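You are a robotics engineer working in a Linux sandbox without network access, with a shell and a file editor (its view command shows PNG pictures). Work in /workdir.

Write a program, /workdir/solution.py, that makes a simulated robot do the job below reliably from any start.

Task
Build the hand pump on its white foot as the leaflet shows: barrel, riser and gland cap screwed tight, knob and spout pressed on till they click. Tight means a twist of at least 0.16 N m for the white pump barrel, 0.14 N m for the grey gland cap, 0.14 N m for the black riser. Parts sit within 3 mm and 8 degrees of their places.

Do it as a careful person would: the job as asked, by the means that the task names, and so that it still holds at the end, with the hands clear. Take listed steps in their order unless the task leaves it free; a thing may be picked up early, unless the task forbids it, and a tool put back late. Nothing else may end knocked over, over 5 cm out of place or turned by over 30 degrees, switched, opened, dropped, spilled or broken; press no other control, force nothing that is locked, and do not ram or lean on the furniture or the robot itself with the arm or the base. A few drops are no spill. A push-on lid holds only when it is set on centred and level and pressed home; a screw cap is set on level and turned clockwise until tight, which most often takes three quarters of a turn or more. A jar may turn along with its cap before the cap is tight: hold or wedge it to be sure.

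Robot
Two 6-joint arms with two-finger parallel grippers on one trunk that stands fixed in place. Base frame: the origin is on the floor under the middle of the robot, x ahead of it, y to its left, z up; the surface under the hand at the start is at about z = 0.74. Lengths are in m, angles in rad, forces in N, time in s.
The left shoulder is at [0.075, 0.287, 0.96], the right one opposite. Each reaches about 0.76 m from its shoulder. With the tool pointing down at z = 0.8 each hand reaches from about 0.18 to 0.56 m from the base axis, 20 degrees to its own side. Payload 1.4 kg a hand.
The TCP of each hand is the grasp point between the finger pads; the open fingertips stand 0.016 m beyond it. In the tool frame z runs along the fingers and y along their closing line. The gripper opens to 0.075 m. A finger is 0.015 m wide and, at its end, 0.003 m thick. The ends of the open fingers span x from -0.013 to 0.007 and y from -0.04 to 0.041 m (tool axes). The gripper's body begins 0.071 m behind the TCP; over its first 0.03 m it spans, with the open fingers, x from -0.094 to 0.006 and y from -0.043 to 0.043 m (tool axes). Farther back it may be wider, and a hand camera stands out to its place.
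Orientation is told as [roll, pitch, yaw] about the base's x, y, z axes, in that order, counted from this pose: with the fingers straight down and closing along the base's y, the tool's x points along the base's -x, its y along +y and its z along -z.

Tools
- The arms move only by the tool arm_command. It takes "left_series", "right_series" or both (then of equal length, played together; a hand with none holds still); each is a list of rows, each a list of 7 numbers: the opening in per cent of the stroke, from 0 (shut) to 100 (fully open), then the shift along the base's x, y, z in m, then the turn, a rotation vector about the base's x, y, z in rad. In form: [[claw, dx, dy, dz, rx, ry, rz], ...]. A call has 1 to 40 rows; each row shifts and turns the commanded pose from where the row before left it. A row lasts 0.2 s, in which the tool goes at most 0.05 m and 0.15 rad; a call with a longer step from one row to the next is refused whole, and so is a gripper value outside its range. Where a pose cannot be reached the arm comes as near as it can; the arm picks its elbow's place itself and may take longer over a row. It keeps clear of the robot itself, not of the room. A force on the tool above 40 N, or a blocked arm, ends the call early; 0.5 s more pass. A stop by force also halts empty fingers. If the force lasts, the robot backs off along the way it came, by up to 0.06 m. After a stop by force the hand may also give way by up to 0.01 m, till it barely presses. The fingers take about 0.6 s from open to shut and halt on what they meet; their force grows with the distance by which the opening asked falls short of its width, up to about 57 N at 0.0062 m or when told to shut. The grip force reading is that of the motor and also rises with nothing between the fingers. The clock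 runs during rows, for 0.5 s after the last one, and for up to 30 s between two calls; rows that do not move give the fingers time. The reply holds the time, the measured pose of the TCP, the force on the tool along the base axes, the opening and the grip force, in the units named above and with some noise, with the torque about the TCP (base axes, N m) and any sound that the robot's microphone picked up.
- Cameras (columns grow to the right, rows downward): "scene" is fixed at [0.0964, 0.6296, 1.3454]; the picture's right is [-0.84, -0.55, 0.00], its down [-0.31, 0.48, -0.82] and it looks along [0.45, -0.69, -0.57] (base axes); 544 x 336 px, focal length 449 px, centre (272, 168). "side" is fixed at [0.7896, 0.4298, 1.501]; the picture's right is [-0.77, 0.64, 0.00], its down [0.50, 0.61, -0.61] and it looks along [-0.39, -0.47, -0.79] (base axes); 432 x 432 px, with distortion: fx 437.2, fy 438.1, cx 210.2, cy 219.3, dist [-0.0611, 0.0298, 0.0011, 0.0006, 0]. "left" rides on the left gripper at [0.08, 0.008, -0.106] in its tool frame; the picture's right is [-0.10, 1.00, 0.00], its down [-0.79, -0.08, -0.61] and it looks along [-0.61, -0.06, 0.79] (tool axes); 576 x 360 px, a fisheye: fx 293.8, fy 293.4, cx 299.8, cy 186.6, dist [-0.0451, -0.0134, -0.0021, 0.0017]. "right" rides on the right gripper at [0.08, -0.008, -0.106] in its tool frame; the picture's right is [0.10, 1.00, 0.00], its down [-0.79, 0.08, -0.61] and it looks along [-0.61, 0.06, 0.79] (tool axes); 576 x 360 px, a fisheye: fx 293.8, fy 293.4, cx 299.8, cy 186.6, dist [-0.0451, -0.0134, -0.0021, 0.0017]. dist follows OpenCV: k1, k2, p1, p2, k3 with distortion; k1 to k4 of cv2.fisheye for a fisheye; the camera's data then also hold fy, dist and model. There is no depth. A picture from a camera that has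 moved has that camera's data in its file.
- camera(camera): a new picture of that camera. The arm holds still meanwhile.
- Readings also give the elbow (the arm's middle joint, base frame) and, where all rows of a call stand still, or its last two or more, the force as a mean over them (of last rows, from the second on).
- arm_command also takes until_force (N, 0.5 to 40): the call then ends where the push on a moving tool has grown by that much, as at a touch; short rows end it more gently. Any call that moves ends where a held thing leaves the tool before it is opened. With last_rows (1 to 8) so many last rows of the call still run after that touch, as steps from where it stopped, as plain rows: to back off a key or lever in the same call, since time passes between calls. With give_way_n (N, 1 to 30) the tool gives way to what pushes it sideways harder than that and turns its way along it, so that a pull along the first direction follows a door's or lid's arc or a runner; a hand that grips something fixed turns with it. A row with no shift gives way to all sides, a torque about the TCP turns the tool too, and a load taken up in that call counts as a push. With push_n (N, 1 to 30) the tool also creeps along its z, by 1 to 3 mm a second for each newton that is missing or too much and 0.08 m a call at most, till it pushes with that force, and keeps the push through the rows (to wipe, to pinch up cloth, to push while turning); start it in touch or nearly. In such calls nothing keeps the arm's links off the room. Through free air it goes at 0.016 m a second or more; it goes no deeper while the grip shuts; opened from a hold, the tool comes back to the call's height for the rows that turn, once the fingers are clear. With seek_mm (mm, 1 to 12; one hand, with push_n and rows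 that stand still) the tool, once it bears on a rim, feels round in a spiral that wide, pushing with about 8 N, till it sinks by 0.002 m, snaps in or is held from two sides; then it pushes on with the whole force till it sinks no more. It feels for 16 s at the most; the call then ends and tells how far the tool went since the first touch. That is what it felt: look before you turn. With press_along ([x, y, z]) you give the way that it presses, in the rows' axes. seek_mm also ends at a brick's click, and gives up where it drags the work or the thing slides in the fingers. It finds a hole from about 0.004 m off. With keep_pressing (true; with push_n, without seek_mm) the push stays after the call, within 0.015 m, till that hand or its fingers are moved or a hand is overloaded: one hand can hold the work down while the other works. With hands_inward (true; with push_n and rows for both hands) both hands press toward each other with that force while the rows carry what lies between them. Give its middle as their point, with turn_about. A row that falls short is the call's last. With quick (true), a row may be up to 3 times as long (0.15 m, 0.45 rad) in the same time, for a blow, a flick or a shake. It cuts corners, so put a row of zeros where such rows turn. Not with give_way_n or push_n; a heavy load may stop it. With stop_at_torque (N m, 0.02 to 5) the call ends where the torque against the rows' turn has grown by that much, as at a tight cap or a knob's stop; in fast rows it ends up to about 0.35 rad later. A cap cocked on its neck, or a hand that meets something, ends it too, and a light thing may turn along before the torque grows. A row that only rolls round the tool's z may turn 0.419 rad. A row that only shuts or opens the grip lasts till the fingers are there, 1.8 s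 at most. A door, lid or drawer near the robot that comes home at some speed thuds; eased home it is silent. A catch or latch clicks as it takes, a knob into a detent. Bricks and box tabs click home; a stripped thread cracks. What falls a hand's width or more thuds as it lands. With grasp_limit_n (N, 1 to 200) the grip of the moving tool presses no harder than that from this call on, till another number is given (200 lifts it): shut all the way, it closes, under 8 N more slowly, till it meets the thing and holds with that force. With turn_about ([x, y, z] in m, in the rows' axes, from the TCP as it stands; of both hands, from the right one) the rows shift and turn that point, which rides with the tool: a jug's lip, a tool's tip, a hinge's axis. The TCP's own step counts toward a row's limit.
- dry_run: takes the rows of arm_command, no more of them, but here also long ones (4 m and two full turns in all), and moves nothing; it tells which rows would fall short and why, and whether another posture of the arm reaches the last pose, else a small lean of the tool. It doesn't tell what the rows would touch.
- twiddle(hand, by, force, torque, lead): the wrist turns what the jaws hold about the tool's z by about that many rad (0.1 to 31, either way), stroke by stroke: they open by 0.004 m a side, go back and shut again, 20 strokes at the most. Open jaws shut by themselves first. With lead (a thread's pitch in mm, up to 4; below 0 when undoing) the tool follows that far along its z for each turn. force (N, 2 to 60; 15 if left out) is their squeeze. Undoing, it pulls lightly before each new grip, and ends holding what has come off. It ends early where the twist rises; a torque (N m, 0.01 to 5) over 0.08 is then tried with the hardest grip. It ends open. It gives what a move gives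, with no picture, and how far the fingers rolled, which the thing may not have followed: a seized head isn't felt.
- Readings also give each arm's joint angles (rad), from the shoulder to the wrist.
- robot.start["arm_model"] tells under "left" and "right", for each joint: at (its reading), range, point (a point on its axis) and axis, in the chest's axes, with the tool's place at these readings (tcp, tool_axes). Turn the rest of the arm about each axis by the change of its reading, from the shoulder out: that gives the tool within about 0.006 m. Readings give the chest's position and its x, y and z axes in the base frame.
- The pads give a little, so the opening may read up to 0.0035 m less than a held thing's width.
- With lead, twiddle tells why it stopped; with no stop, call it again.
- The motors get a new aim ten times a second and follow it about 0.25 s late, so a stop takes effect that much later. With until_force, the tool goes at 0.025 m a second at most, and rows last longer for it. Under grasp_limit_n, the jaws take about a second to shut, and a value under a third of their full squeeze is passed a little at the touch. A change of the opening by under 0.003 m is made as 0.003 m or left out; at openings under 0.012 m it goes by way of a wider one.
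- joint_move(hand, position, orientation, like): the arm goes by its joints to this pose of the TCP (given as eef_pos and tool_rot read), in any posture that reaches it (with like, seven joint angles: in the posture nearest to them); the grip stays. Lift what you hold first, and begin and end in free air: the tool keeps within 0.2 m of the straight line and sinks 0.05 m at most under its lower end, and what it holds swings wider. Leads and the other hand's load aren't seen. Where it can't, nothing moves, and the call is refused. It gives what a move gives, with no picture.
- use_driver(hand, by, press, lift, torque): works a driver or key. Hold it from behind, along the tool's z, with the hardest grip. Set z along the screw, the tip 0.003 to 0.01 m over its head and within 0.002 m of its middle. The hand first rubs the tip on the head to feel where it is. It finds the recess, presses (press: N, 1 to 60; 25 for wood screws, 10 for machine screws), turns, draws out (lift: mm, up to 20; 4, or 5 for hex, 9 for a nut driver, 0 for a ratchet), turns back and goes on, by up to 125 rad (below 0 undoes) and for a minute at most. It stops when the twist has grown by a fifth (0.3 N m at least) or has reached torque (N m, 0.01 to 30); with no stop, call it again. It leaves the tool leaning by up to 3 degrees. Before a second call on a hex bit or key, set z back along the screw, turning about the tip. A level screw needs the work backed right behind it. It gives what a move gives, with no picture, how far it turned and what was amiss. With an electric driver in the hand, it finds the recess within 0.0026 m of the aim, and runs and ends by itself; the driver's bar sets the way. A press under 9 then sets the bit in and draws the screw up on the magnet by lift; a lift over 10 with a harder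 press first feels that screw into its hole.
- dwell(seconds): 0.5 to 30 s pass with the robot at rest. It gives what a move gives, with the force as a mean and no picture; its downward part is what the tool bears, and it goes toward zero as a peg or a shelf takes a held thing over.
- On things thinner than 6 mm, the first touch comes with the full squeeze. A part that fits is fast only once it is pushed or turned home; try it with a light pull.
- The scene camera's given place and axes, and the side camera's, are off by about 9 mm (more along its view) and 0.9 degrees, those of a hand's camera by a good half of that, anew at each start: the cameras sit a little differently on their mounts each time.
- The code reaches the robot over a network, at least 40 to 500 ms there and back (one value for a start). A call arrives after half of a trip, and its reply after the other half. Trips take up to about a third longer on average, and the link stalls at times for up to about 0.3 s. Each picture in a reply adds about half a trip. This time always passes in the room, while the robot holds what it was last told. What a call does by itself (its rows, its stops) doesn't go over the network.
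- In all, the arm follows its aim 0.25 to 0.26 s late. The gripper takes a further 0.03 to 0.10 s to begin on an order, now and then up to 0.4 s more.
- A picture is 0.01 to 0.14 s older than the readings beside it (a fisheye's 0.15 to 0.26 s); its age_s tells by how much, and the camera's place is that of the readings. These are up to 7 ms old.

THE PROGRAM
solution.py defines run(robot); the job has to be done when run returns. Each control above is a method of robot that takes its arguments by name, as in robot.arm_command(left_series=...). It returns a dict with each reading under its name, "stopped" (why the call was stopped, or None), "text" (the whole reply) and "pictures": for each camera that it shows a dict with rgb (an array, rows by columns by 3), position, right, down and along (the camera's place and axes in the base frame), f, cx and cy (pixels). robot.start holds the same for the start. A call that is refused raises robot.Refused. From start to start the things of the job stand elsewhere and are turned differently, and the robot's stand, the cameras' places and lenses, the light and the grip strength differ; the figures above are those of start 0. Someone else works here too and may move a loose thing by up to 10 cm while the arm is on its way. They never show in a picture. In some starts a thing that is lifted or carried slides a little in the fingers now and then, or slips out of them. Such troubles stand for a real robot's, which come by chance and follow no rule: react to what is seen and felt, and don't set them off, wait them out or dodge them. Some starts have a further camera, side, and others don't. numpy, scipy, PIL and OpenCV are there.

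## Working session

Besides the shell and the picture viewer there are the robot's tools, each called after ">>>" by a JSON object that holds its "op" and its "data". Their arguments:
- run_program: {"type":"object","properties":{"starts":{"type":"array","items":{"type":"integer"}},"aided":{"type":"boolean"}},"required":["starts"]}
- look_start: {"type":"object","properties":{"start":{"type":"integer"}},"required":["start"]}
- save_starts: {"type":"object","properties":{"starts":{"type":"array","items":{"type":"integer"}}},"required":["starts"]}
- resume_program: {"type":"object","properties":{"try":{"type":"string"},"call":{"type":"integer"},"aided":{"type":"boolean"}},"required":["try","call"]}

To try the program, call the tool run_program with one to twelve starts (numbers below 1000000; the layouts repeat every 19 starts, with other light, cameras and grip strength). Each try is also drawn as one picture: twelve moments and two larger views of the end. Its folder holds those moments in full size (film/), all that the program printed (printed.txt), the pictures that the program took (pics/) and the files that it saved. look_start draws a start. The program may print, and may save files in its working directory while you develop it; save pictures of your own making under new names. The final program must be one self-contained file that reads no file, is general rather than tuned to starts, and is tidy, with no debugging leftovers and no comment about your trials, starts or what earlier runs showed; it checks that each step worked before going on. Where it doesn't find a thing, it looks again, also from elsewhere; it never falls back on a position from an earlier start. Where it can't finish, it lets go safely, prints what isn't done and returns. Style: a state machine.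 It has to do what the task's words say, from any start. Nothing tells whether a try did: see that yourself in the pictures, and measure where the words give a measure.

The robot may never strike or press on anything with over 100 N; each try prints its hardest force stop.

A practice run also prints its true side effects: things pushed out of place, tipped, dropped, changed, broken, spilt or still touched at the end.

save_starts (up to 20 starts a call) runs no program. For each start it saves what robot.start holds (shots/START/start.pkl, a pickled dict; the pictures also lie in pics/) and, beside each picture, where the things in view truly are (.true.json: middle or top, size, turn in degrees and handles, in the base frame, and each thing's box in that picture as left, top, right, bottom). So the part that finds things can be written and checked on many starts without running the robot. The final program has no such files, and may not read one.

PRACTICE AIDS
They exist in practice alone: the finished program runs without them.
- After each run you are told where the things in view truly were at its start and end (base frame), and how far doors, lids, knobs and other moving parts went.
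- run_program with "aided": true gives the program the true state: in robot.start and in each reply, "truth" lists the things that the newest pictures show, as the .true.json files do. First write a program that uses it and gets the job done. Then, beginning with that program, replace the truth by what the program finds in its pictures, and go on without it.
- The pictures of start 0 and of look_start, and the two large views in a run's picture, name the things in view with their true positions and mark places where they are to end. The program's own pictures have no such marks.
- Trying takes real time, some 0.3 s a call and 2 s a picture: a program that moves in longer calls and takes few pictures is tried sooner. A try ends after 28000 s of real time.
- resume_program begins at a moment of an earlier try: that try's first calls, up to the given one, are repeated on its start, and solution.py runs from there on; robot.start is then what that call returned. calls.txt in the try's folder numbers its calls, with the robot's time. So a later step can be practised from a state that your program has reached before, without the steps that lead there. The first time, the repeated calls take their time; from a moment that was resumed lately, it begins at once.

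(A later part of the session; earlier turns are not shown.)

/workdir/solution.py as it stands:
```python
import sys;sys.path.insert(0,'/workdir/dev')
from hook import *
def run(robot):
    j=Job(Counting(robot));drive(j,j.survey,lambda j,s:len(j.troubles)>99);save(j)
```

```bash
cd /workdir && cat src/80_job.py
```

```text
# ---------------------------------------------------------------------------- the job

# Offsets at which to try a hole, along and across the camera's line of sight.
PECKS = MM * np.array([(0, 0), (0, 0), (2, 0), (-2, 0), (4, 0), (-4, 0), (1, 1.5), (-1, -1.5), (1, -1.5), (-1, 1.5),
                       (3, 1.3), (-3, -1.3), (3, -1.3), (-3, 1.3), (6, 0), (-6, 0)])


class Job:
    """The state machine. Each state is a method that returns the next one; a step that fails
    raises Trouble, which leads to the state recover."""
    PATIENCE = 15  # troubles with one part
    CARRY_GRIP, FULL_GRIP = 38, 200  # limits of the grip's force
    HOME_FORCE = 33  # a push that takes any click joint home
    PART_WEIGHT = 0.25
    TIGHT = 0.26  # the twist to tighten to, in N m, with a margin for the joints' friction
    SLIP_TWIST = 0.55  # the twist at which the fingers are to slip, which spares the thread
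    PITCH = 2.5 * MM

    def __init__(self, robot):
        self.robot, self.bench = robot, Bench(robot)
        self.todo, self.made_way = list(PARTS), set()
        # Before the barrel stands, all later parts have a turn, for those that it would shut in have to be moved.
        place = PARTS.index(BARREL)
        self.turns = [(part, []) for part in PARTS[:place] + PARTS[:place:-1] + PARTS[place:]]
        self.part = self.outlook = self.grasps = self.start = self.legs = self.arm = None
        self.taken = self.reach = None  # the reach that took the part; the one that the fingers are in
        self.progress = None  # on its seat the part is "set on", "turned", "fast" or "spinning"
        self.troubles, self.plans = [], 0

    def run(self):
        state = self.survey
        while state:
            try:
                state = state()
            except (Trouble, self.robot.Refused, ValueError) as trouble:
                self.troubles.append(str(trouble))
                state = self.recover if len(self.troubles) < self.PATIENCE + 5 else None
        if self.todo:
            print(f"Not done: {', '.join(part.name for part in self.todo)}. Last trouble: {self.troubles[-1]}.")

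    # ---- finding and taking a part

    def survey(self):
        self.bench.survey()
        return self.next_part

    def next_part(self):
        """A part whose turn comes before the earlier ones are built in is at most moved aside."""
        if not self.turns:
            return self.finish
        self.part, reserved = self.turns.pop(0)
        self.outlook = self.bench.foresee(PARTS[:PARTS.index(self.part)], reserved)
        self.grasps, self.progress, self.troubles, self.plans, self.legs = Grasps(self.part), None, [], 0, []
        return self.locate

    def locate(self):
        """Finds the part where it isn't known. The more went wrong, the more a sighting has to show."""
        if self.part not in self.bench.loose:
            self.progress = None
            if not self.bench.hunt(self.part, Bench.SURE + 0.025 * max(len(self.troubles) - 1, 0)):
                raise Trouble("it wasn't found")
        return self.plan

    def plan(self):
        bench, outlook = self.bench, self.outlook
        self.start = taking_stand(bench, self.grasps, bench.loose[self.part].pose)
        if outlook.coming and not (outlook.reserved or shut_in(self.start, outlook)):
            return self.next_part
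        if not (outlook.coming or self.progress):
            first = [(other, way) for other, way in in_the_way(self.start) if (other, self.part) not in self.made_way]
            if first:
                self.made_way |= {(other, self.part) for other, _ in first}
                self.turns[:0] = [*first, (self.part, [])]
                return self.next_part
        if not self.route(self.start.taking()):
            bench.lose(self.part)
            self.grasps.daring = min(self.grasps.daring + 2 * MM, 6 * MM)
            raise Trouble("no grasp takes it to its place")
        return self.approach

    def approach(self):
        """Goes near the part and makes sure of how it lies, before the fingers go round it."""
        bench, part, leg = self.bench, self.part, self.legs[0]
        view = self.draw_near(self.start.grasp(leg.hand, leg.kind))
        bench.review(view, without=part)
        old, bodies = self.start.pose, bench.bodies(without=part)
        same = measure(part, [view], old, resting(2 * MM, 2 * DEG), bodies, (7, 5, 3, 2, 2))
        moved = align(part, [view], old, bodies)
        new = moved if moved.merit > same.merit + 0.1 else same
        if new.merit < (0.2 if self.troubles else 0.33):
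            bench.lose(part)
            raise Trouble("it is no longer there")
        bench.loose[part], self.start.pose = new, new.pose
        return self.pick if self.start.allows(leg.hand, leg.kind) else self.plan

    def pick(self):
        bench, part, leg = self.bench, self.part, self.legs[0]
        reach = self.reach = self.start.grasp(leg.hand, leg.kind)
        arm, grasp = reach.arm, inverse(self.start.pose) @ reach.tool
        self.go_in(reach, 0.5)
        view = bench.look(arm)
        prior = spread([2 * MM, 2 * MM, MM], [0.7 * DEG, 0.7 * DEG, 2 * DEG])
        fit = fit_pose(part.shape, [view], self.start.pose, prior, (7, 5, 3, 2, 2), bench.bodies(without=part))
        if fit.support * min(1, 0.3 + colour_share(part, view, fit.pose, [])) < 0.25:
            raise Trouble("it moved away")
        pose = arm.correction(view) @ fit.pose
        if not arm.gets_to(pose @ grasp, 5 * MM):
            raise Trouble("the fingers didn't get round it")
        self.close_on(reach, self.FULL_GRIP if self.progress else self.CARRY_GRIP)
        hold = Hold(part, arm, inverse(arm.tool) @ pose, arm.width)
        hold.centre()
        del bench.loose[part]
        bench.handled.add(part)
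        arm.lag.load(self.PART_WEIGHT)
        if self.progress:
            self.draw_off(arm, pose)
        bench.hold, self.taken, self.reach, self.progress = hold, reach, None, None
        arm.straight(shifted(arm.tool, 45 * MM * unit(UP + 0.3 * reach.way)), step=7 * MM)
        self.check_hold()
        return self.carry

    def carry(self):
        """Plans anew for the grasp that the hand has in fact."""
        hold = self.bench.hold
        self.grasps.adopt(hold)
        taken = np.full((2, len(self.grasps.costs)), np.inf)
        taken[HANDS.index(hold.arm.hand), 0] = 0
        if not self.route(taken):
            self.note("it can't be put anywhere as it is held")
            return self.put_back
        return self.set_in if self.legs[0].goal.seat else self.set_down

    # ---- putting it in

    def set_down(self):
        """Leaves the part on the table, to be taken anew."""
        bench, hold, stand = self.bench, self.bench.hold, self.legs[0].goal
        arm, reach = hold.arm, stand.grasp(hold.arm.hand, 0)
        pose = reach.tool @ hold.pose
        view = self.hover(shifted(pose, 30 * MM * UP))
        if view is None:
            return self.carry
        tool = arm.correction(view) @ pose @ inverse(hold.pose)
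        if not arm.gets_to(shifted(tool, 6 * MM * UP), 7 * MM, step=3 * MM):
            bench.ground.inside[norm(bench.ground.cells - pose[:3, 3]) < hold.part.shape.height] = False
            raise Trouble("something is in the way on the table")
        arm.straight(shifted(tool, -3 * MM * UP), step=2 * MM, free=False)
        arm.straight(arm.tool, free=False)
        bench.loose[hold.part] = Sighting(stand.rest.pose @ inverse(stand.pose) @ pose, resting(2 * MM, 3 * DEG))
        self.let_go(reach)
        return self.next_part if self.outlook.coming else self.plan

    def put_back(self):
        """Lowers the part where it was taken, however it sits in the fingers now."""
        bench, hold, reach = self.bench, self.bench.hold, self.taken
        lowest = apply(reach.tool @ hold.pose, hold.part.skin)[:, 2].min()
        tool = shifted(reach.tool, max(0, TABLE_Z - lowest) * UP)
        bench.travel(hold.arm, hold.arm.model.joints(shifted(tool, 40 * MM * UP))[0])
        hold.arm.straight(tool, free=False)
        bench.traces[hold.part] = tool[:3, 3]
        self.let_go(reach)
        return self.recover

    def set_in(self):
        """Lines the part up over its seat and lowers it. Where it bears on a rim, it is lifted and
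        tried again a little to the side."""
        bench, hold, part = self.bench, self.bench.hold, self.part
        arm, reach = hold.arm, self.legs[0].goal.grasp(hold.arm.hand, 0)
        seat = frame((reach.tool @ hold.pose)[:3, :3], apply(bench.foot, part.seat))
        wary = bool(self.troubles) or not part.round
        view = self.hover(shifted(seat, (part.entry + 18 * MM) * UP), from_aside=wary)
        if view is None:
            return self.carry
        lowest, correction, arm.clicked = bench.lowest_hold(seat, reach.opening), arm.correction(view), False
        tool = correction @ seat @ inverse(hold.pose)
        sight = unit((seat[:3, 3] - view.eye) * [1, 1, 0])

        def offset():
            return (arm.tool @ hold.pose - tool @ hold.pose)[:3, 3]

        def passes(rim, aside):
            above = arm.settle(shifted(tool, aside + (rim + 5 * MM) * UP), -UP, hold.pose[:3, 3])
            arm.straight(shifted(above, -11 * MM * UP), start=above, free=False)
            if offset()[2] > rim - 3 * MM:
                arm.push([shifted(above, (offset()[2] - rim - 5 * MM) * UP)] * 3, seat[:3, 3], 4)
            self.feel_hold()
            return offset()[2] < rim - 3 * MM and (rim > part.rims[-1] or goes_home(rim))

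        def goes_home(rim):
            arm.straight(shifted(tool, offset() * [1, 1, 0] + lowest * UP), free=False)
            if part.joint != "loose" or offset()[2] > lowest + 2.8 * MM:
                arm.push([arm.tool] * 3, seat[:3, 3], 4)
            if offset()[2] <= lowest + 2.8 * MM:
                return True
            if offset()[2] < rim - 5.5 * MM or part.joint == "loose":
                raise Trouble("it doesn't go all the way in")
            arm.straight(shifted(arm.tool, 7 * MM * UP), free=False)
            return False

        pecks = PECKS[:None if wary else 8] @ [sight, np.cross(UP, sight)]
        for rim, host in zip(part.rims, HOSTS[part]):
            middle = bench.sight_opening(view, host)
            if not any(passes(rim, middle + peck) for peck in pecks):
                raise Trouble("it doesn't go in")
        bench.built[part], self.reach = shifted(seat, offset()[2] * UP), reach
        self.progress = "fast" if arm.clicked and part.joint == "click" else "set on"
        if part.joint == "click" and part.round:
            return self.press
        self.let_go(reach)
        return self.verify

    def press(self):
        """Presses the part on, harder and harder till it clicks."""
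        seat = self.bench.seat(self.part)
        reach = self.reach or self.reach_seated(seat, -DEG, self.part.perch)[0]
        arm, reach.arm.clicked = reach.arm, False
        self.close_on(reach, self.FULL_GRIP)
        tool = arm.tool
        for force in range(10, 46, 5):
            arm.push([tool] * 2, seat[:3, 3], force)
            if arm.clicked or self.progress == "fast" or arm.reply[f"{arm.hand}_force"][2] > self.HOME_FORCE:
                self.progress = "fast"
                break
        self.bench.built[self.part] = seat
        self.let_go(reach)
        return self.verify

    def screw(self):
        """Turns the part in strokes till the twist has grown by enough over that of a free stroke."""
        bench, part = self.bench, self.part
        seat = bench.seat(part)
        height = np.clip(bench.built[part][2, 3] - seat[2, 3], 0, part.perch)
        reach, turns = self.reach_seated(seat, -105 * DEG, height)
        arm, centre = reach.arm, seat[:3, 3]
        free = [list(self.stroke(reach, turns, centre, 0))]
        tight, self.progress = False, "turned"
        while not tight and len(free) * -turns[-1] < 2 * np.pi * (part.perch / self.PITCH + 2):
            arm.glide(reach.turned(centre, np.linspace(turns[-1], 0, 3 * len(turns))))
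            self.close_on(reach, self.SLIP_TWIST / (0.62 * reach.width))
            twists = []
            for twist, usual in zip(self.stroke(reach, turns, centre, 4), np.median(free, axis=0)):
                twists.append(twist)
                tight = twist - usual > self.TIGHT
                if tight:
                    break
            free.append(twists)
            arm.straight(arm.tool, free=False)
            arm.open(reach.opening)
            sunk = min(height, self.PITCH * -turns[-1] / (2 * np.pi))
            height, reach.tool = height - sunk, shifted(reach.tool, -sunk * UP)
        arm.glide(reach.turned(centre, np.linspace(turns[len(twists)], 0, 3 * len(turns))))
        bench.built[part], self.progress = seat, "fast" if tight else "spinning"
        self.let_go(reach)
        return self.verify

    def swivel(self):
        """Turns the spout toward its heading, which can only be done before it has clicked."""
        bench, pose = self.bench, self.bench.built[self.part]
        reach, turns = self.reach_seated(pose, difference(bench.seat(self.part), pose)[5])
        self.close_on(reach, self.CARRY_GRIP)
        self.progress = "turned"
        for _ in self.stroke(reach, turns, pose[:3, 3], 0):
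            pass
        turn = difference(reach.arm.tool, reach.tool)[5]
        bench.built[self.part], reach.way = pose @ frame(rot_z(turn)), rot_z(turn) @ reach.way
        self.let_go(reach)
        return self.verify

    def verify(self):
        """Looks how the part sits, from more sides where in doubt, and goes on by what it lacks.
        One that leans, or has dropped past its thread, is taken off and set in anew."""
        bench, part, fast = self.bench, self.part, self.progress == "fast"
        seat, views = bench.seat(part), [bench.look(self.arm)]
        lowest = part.perch * (self.progress == "set on") - 4.5 * MM
        for steepness in (0.6, 0.8, 0.4, None):
            sighting = bench.sight_built(part, views)
            height, turn = difference(sighting.pose, seat)[[2, 5]]
            seen, lean = sighting.merit > 0.33, angle_between(sighting.pose[:3, 2], UP)
            level = seen and lean < 5 * DEG and lowest < height < part.perch + 2.5 * MM
            home = level and height < 2.5 * MM
            if not steepness or (home if fast else level) and len(views) > 1:
                break
            views += bench.look_at(apply(seat, UP * part.shape.height), steepness=steepness, unlike=views)
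        bench.built[part] = sighting.pose
        aside = not part.round and abs(turn) > (6.5 if fast else 4) * DEG
        if home and not aside and (fast or part.joint == "loose"):
            bench.built[part] = seat
            self.todo.pop(0)
            return self.next_part
        if not level or self.progress != "set on":
            self.note("it isn't home")
        if part.joint == "screw" and (fast or level and self.progress != "spinning"):
            return self.screw
        if part.joint == "click" and level and not (aside and fast):
            return self.swivel if aside else self.press
        bench.lose(part)
        if seen:
            bench.loose[part] = sighting
        return self.locate

    # ---- trouble and the end

    def note(self, trouble):
        self.troubles.append(trouble)
        if len(self.troubles) > self.PATIENCE:
            raise Trouble(trouble)

    def recover(self):
        """Gets the hand clear, and goes back to the first step that is in doubt. When patience is
        at an end, the part is laid down and the work ends."""
        bench, arm, reach = self.bench, self.arm, self.reach
        patient = self.part and len(self.troubles) <= self.PATIENCE
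        if self.legs:
            self.grasps.shun(self.legs[0].kind)
        if reach:
            self.let_go(reach)
        elif bench.hold:
            arm.follow([arm.q], free=False, hold=4)
            if arm.width > 0.5 * bench.hold.width:
                arm.straight(shifted(arm.tool, 25 * MM * UP), step=6 * MM)
                self.check_hold()
                return self.carry if patient and len(self.troubles) % 3 else self.put_back
            bench.traces[self.part], bench.hold = arm.tool[:3, 3], None
            arm.lag.load(0)
            arm.open(self.taken.opening)
            seat = bench.seat(self.part)
            if norm((arm.tool - seat)[:2, 3]) < 40 * MM and not self.outlook.coming:
                bench.built[self.part], self.progress = seat, "set on"
        if self.part and self.outlook.coming and len(self.troubles) > 2:
            return self.next_part
        if not patient:
            return self.finish
        return self.verify if self.part in bench.built else self.locate

    def finish(self):
        for arm in self.bench.arms.values():
            self.bench.park(arm)

    # ---- moves that the states share

    def route(self, taken):
        """Plans the legs, given what each grasp costs to begin with. Returns whether there are any."""
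        self.plans += 1
        if self.plans > 4 * self.PATIENCE:
            raise Trouble("it doesn't get any nearer to its place")
        self.legs = plan_route(self.outlook, self.grasps, taken)[0]
        return bool(self.legs)

    def draw_near(self, reach):
        """Takes the hand to the outer end of a reach. Returns the picture from there."""
        bench, outside = self.bench, reach.outside()
        arm = self.arm = bench.turn_to(reach.arm.hand)
        q = arm.model.joints(outside)[0]
        wide = bench.room(arm, outside[None], q[None], Arm.STROKE, bench.bodies())[0] > 8 * MM
        arm.opening = Arm.STROKE if wide else reach.opening
        bench.travel(arm, q)
        return bench.look(arm)

    def go_in(self, reach, share):
        """Lines the open fingers up outside, and takes them in till this share of the way is left."""
        arm = reach.arm
        arm.open(reach.opening)
        if norm(np.cross(arm.tool[:3, 3] - reach.tool[:3, 3], reach.way)) > 2 * MM:
            arm.settle(reach.outside(), -reach.way, tolerance=2 * MM)
        if not arm.gets_to(reach.outside(share), 7 * MM, step=5 * MM):
            raise Trouble("the fingers met something")

    def close_on(self, reach, force):
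        reach.arm.grip(force)
        if not -5 * MM < reach.arm.width - reach.width < 8 * MM:
            raise Trouble("the fingers missed it")

    def draw_off(self, arm, pose):
        """Draws the part straight up off its seat. If it holds, it is still built in."""
        clear = shifted(arm.tool, self.part.entry * UP)
        for force in (0, 15, 30):
            arm.push([arm.tool] * 3, pose[:3, 3], -force)
            if arm.straight(clear, free=False) < 6 * MM:
                return
        self.bench.built[self.part], self.progress = pose, "turned"
        raise Trouble("it doesn't come off")

    def let_go(self, reach):
        arm = reach.arm
        arm.straight(arm.tool, free=False)
        arm.open(reach.opening)
        arm.lag.load(0)
        self.bench.hold, self.reach = None, reach
        arm.straight(shifted(arm.tool, STANDOFF * reach.way), step=6 * MM)
        self.reach = None

    def feel_hold(self):
        hold = self.bench.hold
        if hold.arm.width < 0.5 * hold.width:
            raise Trouble("it slipped out")

    def check_hold(self, from_aside=False):
        """Looks whether the part is still in the fingers, and how it sits there. The hand's own
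        camera tells little about depth; the other hand can make up for that."""
        bench, arm = self.bench, self.bench.hold.arm
        self.feel_hold()
        views = [bench.look(arm)]
        if from_aside:
            views += bench.look_at(bench.hold.body().pose[:3, 3], (0.17, 0.32), 0.45, views)
            bench.turn_to(arm.hand)
        bench.sight_hold(views)
        return views[0]

    def hover(self, pose, from_aside=False):
        """Carries the part to this pose. Returns the picture from there, or None if the part sits
        so differently in the fingers that the plan has to be made anew."""
        hold = self.bench.hold
        before = hold.pose
        self.bench.travel(hold.arm, hold.arm.model.joints(pose @ inverse(before))[0])
        view = self.check_hold(from_aside)
        slide = difference(hold.pose, before)
        return view if norm(slide[:3]) < 3.5 * MM and norm(slide[3:]) < 4 * DEG else None

    def reach_seated(self, pose, angle, height=0.0):
        """Puts open fingers round the part on its seat, so that they can turn it through the angle
        or some of it. Returns that reach and the turns that it allows."""
        reach, turns = plan_stroke(self.bench, self.grasps, pose, angle)
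        reach.tool = shifted(reach.tool, height * UP)
        view = self.draw_near(reach)
        self.reach = reach
        reach.tool = reach.arm.correction(view) @ reach.tool
        self.go_in(reach, 0)
        return reach, turns

    def stroke(self, reach, turns, centre, force):
        """Turns the hand about the vertical through the centre, and yields the twist after each step."""
        for start, end in zip(turns, turns[1:]):
            if not reach.arm.push(reach.turned(centre, np.linspace(start, end, 5)[1:]), centre, force):
                raise Trouble("the hand was stopped in a stroke")
            yield reach.arm.twist_about(centre)


def run(robot):
    Job(robot).run()
```

```bash
cd /workdir && sed -n 300,400p src/70_bench.py; cat build.py
```

```text
        for spot in spots:
            views += self.look_at(spot, (0.22, 0.32), unlike=views[-1:])
            for guess in self.search_near(part, views, spot)[:2]:
                middle = apply(guess.pose, part.shape.middle)
                if guess.merit > 0.22 and all(norm(middle - place) > 30 * MM for place in places):
                    places.append(middle)
                    best = best_first([best, self.inspect(part, middle)])[0]
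            if best.merit > enough:
                break
        if best.merit > self.LIKELY:
            self.loose[part] = best
            self.charted.append(Body(part.shape, best.pose))
            self.ground.update(self.surveyed, self.charted)
        return part in self.loose

    def review(self, view, without=None):
        """Follows loose parts that are no longer where they were."""
        for part, sighting in list(self.loose.items()):
            bodies, points = self.bodies(without=part), apply(sighting.pose, part.skin[::9])
            middle = points.mean(axis=0)
            if part is without or norm(middle - view.eye) > 0.33 or view.shows(points, bodies).mean() < 0.7:
                continue
            merit = measure(part, [view], sighting.pose, resting(1.5 * MM, 2 * DEG), bodies).merit
            if merit < 0.3:
                found = search_part(part, [view], self.ground, bodies, middle)
                if found and found[0].merit > max(0.45, merit + 0.25):
                    self.loose[part] = found[0]
                elif colour_share(part, view, sighting.pose, bodies) < 0.25:
                    self.lose(part)

    def sight_hold(self, views):
        """Measures how the part sits in the fingers, from the picture of the hand that holds it and
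        any of the other hand. A pose far from the known one has to fit clearly better."""
        hold, shape = self.hold, self.hold.part.shape
        to_tool = hold.arm.model.mount @ inverse(views[0].pose)
        bodies = [Body(body.shape, to_tool @ body.pose) for body in self.bodies()]
        views = [copy(view) for view in views]
        for view in views:
            view.pose = to_tool @ view.pose
            view.blockers = [] if view is views[0] else gripper_bodies(frame(), hold.arm.width)
        (pivot, axis), closing = hold.core(), np.array([0.0, 1.0, 0.0])
        axes = np.stack([np.cross(closing, axis), closing, axis], axis=1)
        prior = spread([1.2 * MM, 0.5 * MM, 1.2 * MM], [0.8 * DEG, 2 * DEG, 3 * DEG], axes) / len(views) ** 2
        shifts = np.mgrid[-6:7:1.5, 0:1, -15:16:1.5].reshape(3, -1).T * MM @ axes.T
        others = np.vstack([shifted(turned_about(hold.pose, pivot, rot_y(turn)), shifts)
                            for turn in np.arange(-24, 25, 3) * DEG])
        slid = others[outline_scores(shape, views, hold.pose, others, bodies).argmax()]
        starts = [(hold.pose, 0.0), (slid, 0.08 if len(views) == 1 else 0.0)]
        if len(views) > 1 and hold.part.round:
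            starts += [(turned_about(hold.pose, pivot, rot(axes[:, 0] * turn * DEG)), 0.07)
                       for turn in (-24, -12, 12, 24)]
        fits = [(fit_pose(shape, views, start, prior, (5, 3, 2, 2), bodies, pivot=pivot), margin)
                for start, margin in starts]
        best, _ = max([(fit, margin) for fit, margin in fits if fit.count >= 0.6 * fits[0][0].count],
                      key=lambda option: option[0].support - option[1])
        if best.support > 0.35:
            hold.pose = best.pose
        return best.support

    def lowest_hold(self, seat, opening):
        """The height above its seat to which the hand can take the part and still open."""
        hold = self.hold
        heights = hold.part.perch + np.arange(0.5, 7.6) * MM
        tools = shifted(seat, heights[:, None] * UP) @ inverse(hold.pose)
        q = hold.arm.model.joints(tools)[0]
        room = np.minimum(*(self.room(hold.arm, tools, q, width, self.bodies())[0] for width in (hold.width, opening)))
        return heights[np.argmax(room >= min(MM, room.max()))]

    def sight_opening(self, view, host):
        """How far to the side of its place the top of a built part shows in this view."""
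        if host is None:
            return np.zeros(3)
        pose, top = self.built[host], UP * host.skin[:, 2].max()
        play = spread(0.3 * MM, (2 if host is PLUNGER else 0.2) * DEG)
        prior = np.linalg.inv(np.linalg.inv(play) + view.doubt_at(pose[:3, 3]))
        fit = fit_pose(host.shape, [view], pose, prior, (6, 4, 3, 2, 2), self.bodies(without=host), pivot=pose[:3, 3])
        seen = fit.pose if fit.support > 0.4 else pose
        return (apply(seen, top) - apply(self.foot, host.seat)) * [1, 1, 0]

    def sight_built(self, part, views):
        """Measures a part on its seat, or caught above it, be it level or leaning."""
        pose, bodies = frame(self.built[part][:3, :3], apply(self.foot, part.seat)), self.bodies(without=part)
        if not part.round:
            fine = frame(rot_z(np.arange(-14, 15, 2) * DEG))
            sectors = pose @ frame(rot_z(np.arange(12) * 30 * DEG))
            scores = np.array([outline_scores(part.shape, views, sector, sector @ fine, bodies) for sector in sectors])
            scores[0] *= 1.1
            sector, step = np.unravel_index(scores.argmax(), scores.shape)
            pose = sectors[sector] @ fine[step]
        prior = spread([0.7 * MM, 0.7 * MM, 2 * MM], [1.5 * DEG, 1.5 * DEG, 8 * DEG])
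        found = [measure(part, views, shifted(pose, UP * height), prior, bodies, (5, 3, 2, 2))
                 for height in np.arange(-4 * MM, part.entry + 2 * MM, 4 * MM)]

        def worth(sighting):
            return sighting.merit * min(1, sighting.count / max(found[1].count, 1)) ** 0.5

        level = max(found, key=worth)
        if level.merit > self.SURE:
            return level
        leaning = max(search_leaning(part, views, pose, bodies, 10 * MM * UP, 0, part.entry + 4 * MM), key=worth)
        return leaning if worth(leaning) > worth(level) + 0.1 else level
# build.py [final]: joins src/*.py into lib.py (and into solution.py with 'final')
import glob,sys
t='\n\n'.join(open(f).read().strip('\n')+'\n' for f in sorted(glob.glob('/workdir/src/*.py')))
open('/workdir/lib.py','w').write(t)
if 'final' in sys.argv: open('/workdir/solution.py','w').write(t)
```

```bash
cd /workdir && python build.py final && cp solution.py final_v4.py && wc -l solution.py && awk 'length>120' solution.py | wc -l && grep -nE "open\(['\"]|pickle|truth|imwrite|\.save\(|^import|^from|print\(" solution.py && python -c "import solution; print('ok')" && python -m pyflakes solution.py 2>&1 | head; sed -n 1,40p solution.py
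```

```text
2670 solution.py
0
8:from contextlib import suppress
9:from copy import copy
10:from dataclasses import dataclass, field, replace
11:from itertools import product
13:import cv2
14:import numpy as np
15:from scipy import ndimage
16:from scipy.spatial import ConvexHull
17:from scipy.spatial.transform import Rotation
2270:            print(f"Not done: {', '.join(part.name for part in self.todo)}. Last trouble: {self.troubles[-1]}.")
ok
python3.13: No module named pyflakes
"""Builds the hand pump on its foot.

The hand cameras measure everything by fitting the outlines of known shapes. The fixed foot
serves as the reference against which both arms are calibrated while they work. A state machine
takes each part through: find, plan, pick, (lay down and take anew), set in, fasten, check.
Units are m, rad, N and s. Poses are 4 x 4 matrices, often whole stacks of them.
"""
from contextlib import suppress
from copy import copy
from dataclasses import dataclass, field, replace
from itertools import product

import cv2
import numpy as np
from scipy import ndimage
from scipy.spatial import ConvexHull
from scipy.spatial.transform import Rotation

MM = 0.001
DEG = np.pi / 180
UP = np.array([0.0, 0.0, 1.0])
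TABLE_Z = 0.74
HANDS = ("left", "right")
SIDE = {"left": 1, "right": -1}
TOOL_DOWN = np.diag([-1.0, 1.0, -1.0])


class Trouble(Exception):
    """A step didn't work out."""


# ---------------------------------------------------------------------------- geometry

def norm(v):
    return np.sqrt(np.sum(np.square(v), axis=-1))


def unit(v):
    return v / (norm(v)[..., None] + 1e-12)
```

>>> {"op": "run_program", "data": {"starts": [209,212,214,216,219,220]}}

```text
start 209: the program ran to its end; ended at 2334 s after 859 calls; force stops 0; side effects: none; picture: runs/054_start209/film.png
truly, at the start (base frame, m): green strainer middle [0.4, 0.004, 0.751], turned -174.0 degrees; red inlet valve middle [0.641, -0.006, 0.751], turned 86.0 degrees; yellow outlet valve middle [0.353, -0.081, 0.751], turned 117.0 degrees; pump plunger middle [0.505, 0.302, 0.782], turned 104.0 degrees; white pump barrel middle [0.611, 0.179, 0.764], turned 178.0 degrees; black riser middle [0.603, 0.107, 0.757], turned 15.0 degrees; grey gland cap middle [0.37, 0.091, 0.749], turned 141.0 degrees; blue pump knob middle [0.383, 0.243, 0.753], turned 179.0 degrees; swivel spout middle [0.399, -0.29, 0.748], turned 17.0 degrees; black dust cap middle [0.405, -0.365, 0.75], turned -90.0 degrees; round charger middle [0.485, -0.37, 0.757], turned -90.0 degrees
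truly, at the end (base frame, m): green strainer middle [0.49, 0.07, 0.781], turned -169.0 degrees; red inlet valve middle [0.49, 0.071, 0.79], turned 75.0 degrees; yellow outlet valve middle [0.489, -0.015, 0.782], turned 113.0 degrees; pump plunger middle [0.491, 0.069, 0.853], turned 76.0 degrees; white pump barrel middle [0.49, 0.07, 0.813], turned 26.0 degrees; black riser middle [0.49, -0.015, 0.796], turned -165.0 degrees; grey gland cap middle [0.49, 0.07, 0.852], turned 133.0 degrees; blue pump knob middle [0.491, 0.069, 0.896], turned 161.0 degrees; swivel spout middle [0.469, -0.016, 0.854], turned -88.0 degrees; black dust cap middle [0.405, -0.365, 0.75], turned -90.0 degrees; red blade fuse middle [0.385, -0.447, 0.754], turned -90.0 degrees; round charger middle [0.485, -0.37, 0.757], turned -90.0 degrees; blue blade fuse middle [0.385, -0.495, 0.754], turned -90.0 degrees; orange blade fuse middle [0.385, -0.543, 0.754], turned -90.0 degrees; battery voltmeter middle [0.56, -0.37, 0.754], turned -90.0 degrees; switch panel fascia middle [0.52, -0.58, 0.782], turned -90.0 degrees

start 212: the program ran to its end; ended at 1991 s after 761 calls; force stops 0; side effects: none; picture: runs/054_start212/film.png
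truly, at the start (base frame, m): green strainer middle [0.376, -0.067, 0.751], turned 143.0 degrees; red inlet valve middle [0.589, -0.035, 0.751], turned -145.0 degrees; yellow outlet valve middle [0.343, 0.118, 0.751], turned -17.0 degrees; pump plunger middle [0.424, 0.274, 0.782], turned -138.0 degrees; white pump barrel middle [0.523, 0.273, 0.764], turned -102.0 degrees; black riser middle [0.641, 0.043, 0.757], turned 151.0 degrees; grey gland cap middle [0.442, 0.174, 0.749], turned 51.0 degrees; blue pump knob middle [0.452, 0.334, 0.753], turned 0.0 degrees; swivel spout middle [0.522, -0.178, 0.748], turned 179.0 degrees; black dust cap middle [0.405, -0.365, 0.75], turned -90.0 degrees; round charger middle [0.485, -0.37, 0.757], turned -90.0 degrees; red blade fuse middle [0.385, -0.447, 0.754], turned -90.0 degrees; battery voltmeter middle [0.56, -0.37, 0.754], turned -90.0 degrees; blue blade fuse middle [0.385, -0.495, 0.754], turned -90.0 degrees
truly, at the end (base frame, m): green strainer middle [0.489, 0.07, 0.781], turned 173.0 degrees; red inlet valve middle [0.489, 0.07, 0.79], turned -130.0 degrees; yellow outlet valve middle [0.489, -0.015, 0.782], turned -49.0 degrees; pump plunger middle [0.49, 0.07, 0.853], turned -166.0 degrees; white pump barrel middle [0.49, 0.07, 0.813], turned 138.0 degrees; black riser middle [0.49, -0.015, 0.796], turned -90.0 degrees; grey gland cap middle [0.49, 0.07, 0.852], turned 19.0 degrees; blue pump knob middle [0.49, 0.07, 0.896], turned -31.0 degrees; swivel spout middle [0.469, -0.016, 0.854], turned -88.0 degrees; black dust cap middle [0.405, -0.365, 0.75], turned -90.0 degrees; red blade fuse middle [0.385, -0.447, 0.754], turned -90.0 degrees; blue blade fuse middle [0.385, -0.495, 0.754], turned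 -90.0 degrees; round charger middle [0.485, -0.37, 0.757], turned -90.0 degrees; orange blade fuse middle [0.385, -0.543, 0.754], turned -90.0 degrees; battery voltmeter middle [0.56, -0.37, 0.754], turned -90.0 degrees; switch panel fascia middle [0.52, -0.58, 0.782], turned -90.0 degrees

start 214: the program ran to its end; ended at 1963 s after 799 calls; force stops 0; side effects: none; picture: runs/054_start214/film.png
truly, at the start (base frame, m): green strainer middle [0.536, -0.17, 0.751], turned 66.0 degrees; red inlet valve middle [0.394, -0.018, 0.751], turned 79.0 degrees; yellow outlet valve middle [0.469, 0.024, 0.748], turned 83.0 degrees; pump plunger middle [0.649, 0.034, 0.782], turned -49.0 degrees; white pump barrel middle [0.55, 0.175, 0.764], turned 131.0 degrees; black riser middle [0.44, -0.095, 0.757], turned 7.0 degrees; grey gland cap middle [0.446, 0.169, 0.749], turned 3.0 degrees; blue pump knob middle [0.675, 0.219, 0.753], turned 36.0 degrees; swivel spout middle [0.616, -0.317, 0.748], turned 53.0 degrees; black dust cap middle [0.455, -0.415, 0.75], turned -90.0 degrees; round charger middle [0.535, -0.42, 0.757], turned -90.0 degrees; red blade fuse middle [0.435, -0.497, 0.754], turned -90.0 degrees; battery voltmeter middle [0.61, -0.42, 0.754], turned -90.0 degrees; blue blade fuse middle [0.435, -0.545, 0.754], turned -90.0 degrees
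truly, at the end (base frame, m): green strainer middle [0.54, 0.02, 0.781], turned 81.0 degrees; red inlet valve middle [0.54, 0.02, 0.79], turned 94.0 degrees; yellow outlet valve middle [0.54, -0.065, 0.782], turned -147.0 degrees; pump plunger middle [0.541, 0.02, 0.853], turned -35.0 degrees; white pump barrel middle [0.54, 0.02, 0.813], turned 82.0 degrees; black riser middle [0.54, -0.065, 0.796], turned -151.0 degrees; grey gland cap middle [0.54, 0.02, 0.852], turned -15.0 degrees; blue pump knob middle [0.54, 0.02, 0.896], turned 4.0 degrees; swivel spout middle [0.519, -0.065, 0.854], turned -89.0 degrees; black dust cap middle [0.455, -0.415, 0.75], turned -90.0 degrees; red blade fuse middle [0.435, -0.497, 0.754], turned -90.0 degrees; round charger middle [0.535, -0.42, 0.757], turned -90.0 degrees; blue blade fuse middle [0.435, -0.545, 0.754], turned -90.0 degrees; orange blade fuse middle [0.435, -0.593, 0.754], turned -90.0 degrees; battery voltmeter middle [0.61, -0.42, 0.754], turned -90.0 degrees; switch panel fascia middle [0.57, -0.63, 0.782], turned -90.0 degrees

start 216: the program ran to its end; ended at 1853 s after 738 calls; force stops 0; side effects: none; picture: runs/054_start216/film.png
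truly, at the start (base frame, m): green strainer middle [0.336, 0.142, 0.751], turned -60.0 degrees; red inlet valve middle [0.492, -0.273, 0.751], turned 139.0 degrees; yellow outlet valve middle [0.496, -0.22, 0.751], turned 95.0 degrees; pump plunger middle [0.446, 0.142, 0.782], turned 13.0 degrees; white pump barrel middle [0.532, 0.225, 0.764], turned -169.0 degrees; black riser middle [0.591, 0.005, 0.757], turned -103.0 degrees; grey gland cap middle [0.605, -0.104, 0.749], turned -161.0 degrees; blue pump knob middle [0.594, 0.101, 0.753], turned 176.0 degrees; swivel spout middle [0.354, -0.232, 0.748], turned -77.0 degrees; black dust cap middle [0.405, -0.415, 0.75], turned -90.0 degrees; round charger middle [0.485, -0.42, 0.757], turned -90.0 degrees; red blade fuse middle [0.385, -0.497, 0.754], turned -90.0 degrees; battery voltmeter middle [0.56, -0.42, 0.754], turned -90.0 degrees
truly, at the end (base frame, m): red inlet valve middle [0.489, 0.02, 0.79], turned -173.0 degrees; yellow outlet valve middle [0.49, -0.064, 0.782], turned 49.0 degrees; pump plunger middle [0.49, 0.02, 0.853], turned -9.0 degrees; white pump barrel middle [0.49, 0.02, 0.813], turned 73.0 degrees; black riser middle [0.49, -0.065, 0.796], turned -76.0 degrees; grey gland cap middle [0.49, 0.02, 0.852], turned -150.0 degrees; blue pump knob middle [0.49, 0.02, 0.896], turned 162.0 degrees; swivel spout middle [0.469, -0.066, 0.854], turned -87.0 degrees; black dust cap middle [0.405, -0.415, 0.75], turned -90.0 degrees; red blade fuse middle [0.385, -0.497, 0.754], turned -90.0 degrees; round charger middle [0.485, -0.42, 0.757], turned -90.0 degrees; blue blade fuse middle [0.385, -0.545, 0.754], turned -90.0 degrees; orange blade fuse middle [0.385, -0.593, 0.754], turned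 -90.0 degrees; battery voltmeter middle [0.56, -0.42, 0.754], turned -90.0 degrees; switch panel fascia middle [0.52, -0.63, 0.782], turned -90.0 degrees

start 219: the program ran to its end; ended at 2223 s after 811 calls; force stops 0; side effects: none; picture: runs/054_start219/film.png
truly, at the start (base frame, m): green strainer middle [0.478, 0.181, 0.751], turned -125.0 degrees; red inlet valve middle [0.361, -0.202, 0.751], turned 127.0 degrees; yellow outlet valve middle [0.566, -0.277, 0.751], turned -45.0 degrees; pump plunger middle [0.631, -0.072, 0.782], turned 137.0 degrees; white pump barrel middle [0.652, 0.088, 0.764], turned -28.0 degrees; black riser middle [0.535, 0.004, 0.757], turned 93.0 degrees; grey gland cap middle [0.373, -0.046, 0.749], turned -130.0 degrees; blue pump knob middle [0.406, 0.045, 0.753], turned 102.0 degrees; swivel spout middle [0.578, -0.108, 0.748], turned -99.0 degrees; black dust cap middle [0.405, -0.515, 0.75], turned -90.0 degrees
truly, at the end (base frame, m): red inlet valve middle [0.489, -0.079, 0.79], turned 176.0 degrees; yellow outlet valve middle [0.49, -0.166, 0.782], turned 47.0 degrees; pump plunger middle [0.49, -0.08, 0.853], turned 137.0 degrees; white pump barrel middle [0.49, -0.08, 0.813], turned 65.0 degrees; black riser middle [0.49, -0.165, 0.796], turned -86.0 degrees; grey gland cap middle [0.49, -0.08, 0.852], turned -132.0 degrees; blue pump knob middle [0.49, -0.08, 0.896], turned 87.0 degrees; swivel spout middle [0.469, -0.166, 0.854], turned -87.0 degrees; black dust cap middle [0.405, -0.515, 0.75], turned -90.0 degrees; round charger middle [0.485, -0.52, 0.757], turned -90.0 degrees; red blade fuse middle [0.385, -0.597, 0.754], turned -90.0 degrees; battery voltmeter middle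 [0.56, -0.52, 0.754], turned -90.0 degrees; blue blade fuse middle [0.385, -0.645, 0.754], turned -90.0 degrees; orange blade fuse middle [0.385, -0.693, 0.754], turned -90.0 degrees

start 220: the program ran to its end; ended at 1954 s after 765 calls; force stops 0; side effects: none; picture: runs/054_start220/film.png
truly, at the start (base frame, m): green strainer middle [0.385, 0.03, 0.751], turned -149.0 degrees; red inlet valve middle [0.528, -0.22, 0.751], turned 83.0 degrees; yellow outlet valve middle [0.342, -0.018, 0.751], turned -104.0 degrees; pump plunger middle [0.581, 0.318, 0.782], turned 8.0 degrees; white pump barrel middle [0.595, 0.187, 0.764], turned 117.0 degrees; black riser middle [0.392, -0.223, 0.757], turned -43.0 degrees; grey gland cap middle [0.588, -0.043, 0.749], turned -113.0 degrees; blue pump knob middle [0.411, 0.296, 0.753], turned -61.0 degrees; swivel spout middle [0.367, -0.105, 0.748], turned -46.0 degrees; black dust cap middle [0.405, -0.315, 0.75], turned -90.0 degrees; round charger middle [0.485, -0.32, 0.757], turned -90.0 degrees; red blade fuse middle [0.385, -0.397, 0.754], turned -90.0 degrees; battery voltmeter middle [0.56, -0.32, 0.754], turned -90.0 degrees; blue blade fuse middle [0.385, -0.445, 0.754], turned -90.0 degrees
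truly, at the end (base frame, m): green strainer middle [0.49, 0.12, 0.781], turned -165.0 degrees; red inlet valve middle [0.489, 0.12, 0.79], turned 109.0 degrees; yellow outlet valve middle [0.49, 0.034, 0.782], turned -89.0 degrees; pump plunger middle [0.49, 0.12, 0.853], turned -23.0 degrees; white pump barrel middle [0.49, 0.12, 0.813], turned 90.0 degrees; black riser middle [0.49, 0.035, 0.796], turned -148.0 degrees; grey gland cap middle [0.49, 0.12, 0.852], turned -131.0 degrees; blue pump knob middle [0.49, 0.12, 0.896], turned -87.0 degrees; swivel spout middle [0.469, 0.034, 0.854], turned -89.0 degrees; red blade fuse middle [0.385, -0.397, 0.754], turned -90.0 degrees; blue blade fuse middle [0.385, -0.445, 0.754], turned -90.0 degrees; black dust cap middle [0.405, -0.315, 0.75], turned -90.0 degrees; orange blade fuse middle [0.385, -0.493, 0.754], turned -90.0 degrees; round charger middle [0.485, -0.32, 0.757], turned -90.0 degrees; switch panel fascia middle [0.52, -0.53, 0.782], turned -90.0 degrees; battery voltmeter middle [0.56, -0.32, 0.754], turned -90.0 degrees
```

```bash
cd /workdir && for d in runs/054_start*; do echo "$d: printed=[$(cat $d/printed.txt)] $(ls $d | tr '\n' ' ')"; done; head -c 1500 runs/054_start209/calls.txt; echo; for d in runs/054_start*; do echo $d $(grep -ciE "snap" $d/calls.txt) $(grep -ciE "thud|crack" $d/calls.txt); done
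```

```text
runs/054_start209: printed=[] calls.txt film film.png pics printed.txt solution.py 
runs/054_start212: printed=[] calls.txt film film.png pics printed.txt solution.py 
runs/054_start214: printed=[] calls.txt film film.png pics printed.txt solution.py 
runs/054_start216: printed=[] calls.txt film film.png pics printed.txt solution.py 
runs/054_start219: printed=[] calls.txt film film.png pics printed.txt solution.py 
runs/054_start220: printed=[] calls.txt film film.png pics printed.txt solution.py 
1 2.4 s arm_command
2 5.7 s arm_command
3 8.5 s arm_command
4 8.8 s camera
5 9.4 s camera
6 10.0 s camera
7 14.1 s arm_command
8 14.5 s camera
9 17.8 s arm_command
10 18.1 s camera
11 24.1 s arm_command
12 24.5 s camera
13 30.9 s arm_command
14 31.2 s camera
15 38.5 s arm_command
16 38.9 s camera
17 45.2 s arm_command
18 45.5 s camera
19 52.5 s arm_command
20 52.9 s camera
21 58.8 s arm_command
22 59.2 s camera
23 63.0 s arm_command
24 63.4 s camera
25 69.4 s arm_command
26 69.8 s camera
27 74.1 s arm_command
28 74.4 s camera
29 78.8 s arm_command
30 79.2 s camera
31 83.9 s arm_command
32 86.6 s arm_command
33 87.0 s camera
34 87.6 s camera
35 88.3 s camera
36 91.9 s arm_command
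37 92.3 s camera
38 95.6 s arm_command
39 96.0 s camera
40 102.2 s arm_command
41 102.6 s camera
42 110.8 s arm_command
43 111.2 s camera
44 116.2 s arm_command
45 116.6 s camera
46 124.2 s arm_command
47 124.5 s camera
48 127.9 s arm_command
49 128.3 s camera
50 132.8 s arm_command
51 133.2 s camera
52 138.8 s arm_command
53 139.1 s camera
54 143.5 s arm_command
55 143.9 s camera
56 149.2 s arm_command
57 149.6 s camera
58 155.2 s arm_command
59 155.6 s camera
60 191.0 s arm_command
61 195.9 s arm_command
62 196.3 s camera
63 198.8 s arm_command
64 201.3 s arm_command
65 201.7 s camera
66 204.9 s arm_command
67 206.4 s arm_command
68 208.3 s arm_command
69 211.0 s arm_command
70 211.4 s camera
71 218.4 s arm_command
72 218.8 s camera
73 222.1 s arm_command
74 225.2 s arm_command
75 228.2 s arm_comman
runs/054_start209 0 0
runs/054_start212 0 0
runs/054_start214 0 0
runs/054_start216 0 0
runs/054_start219 0 0
runs/054_start220 0 0
```

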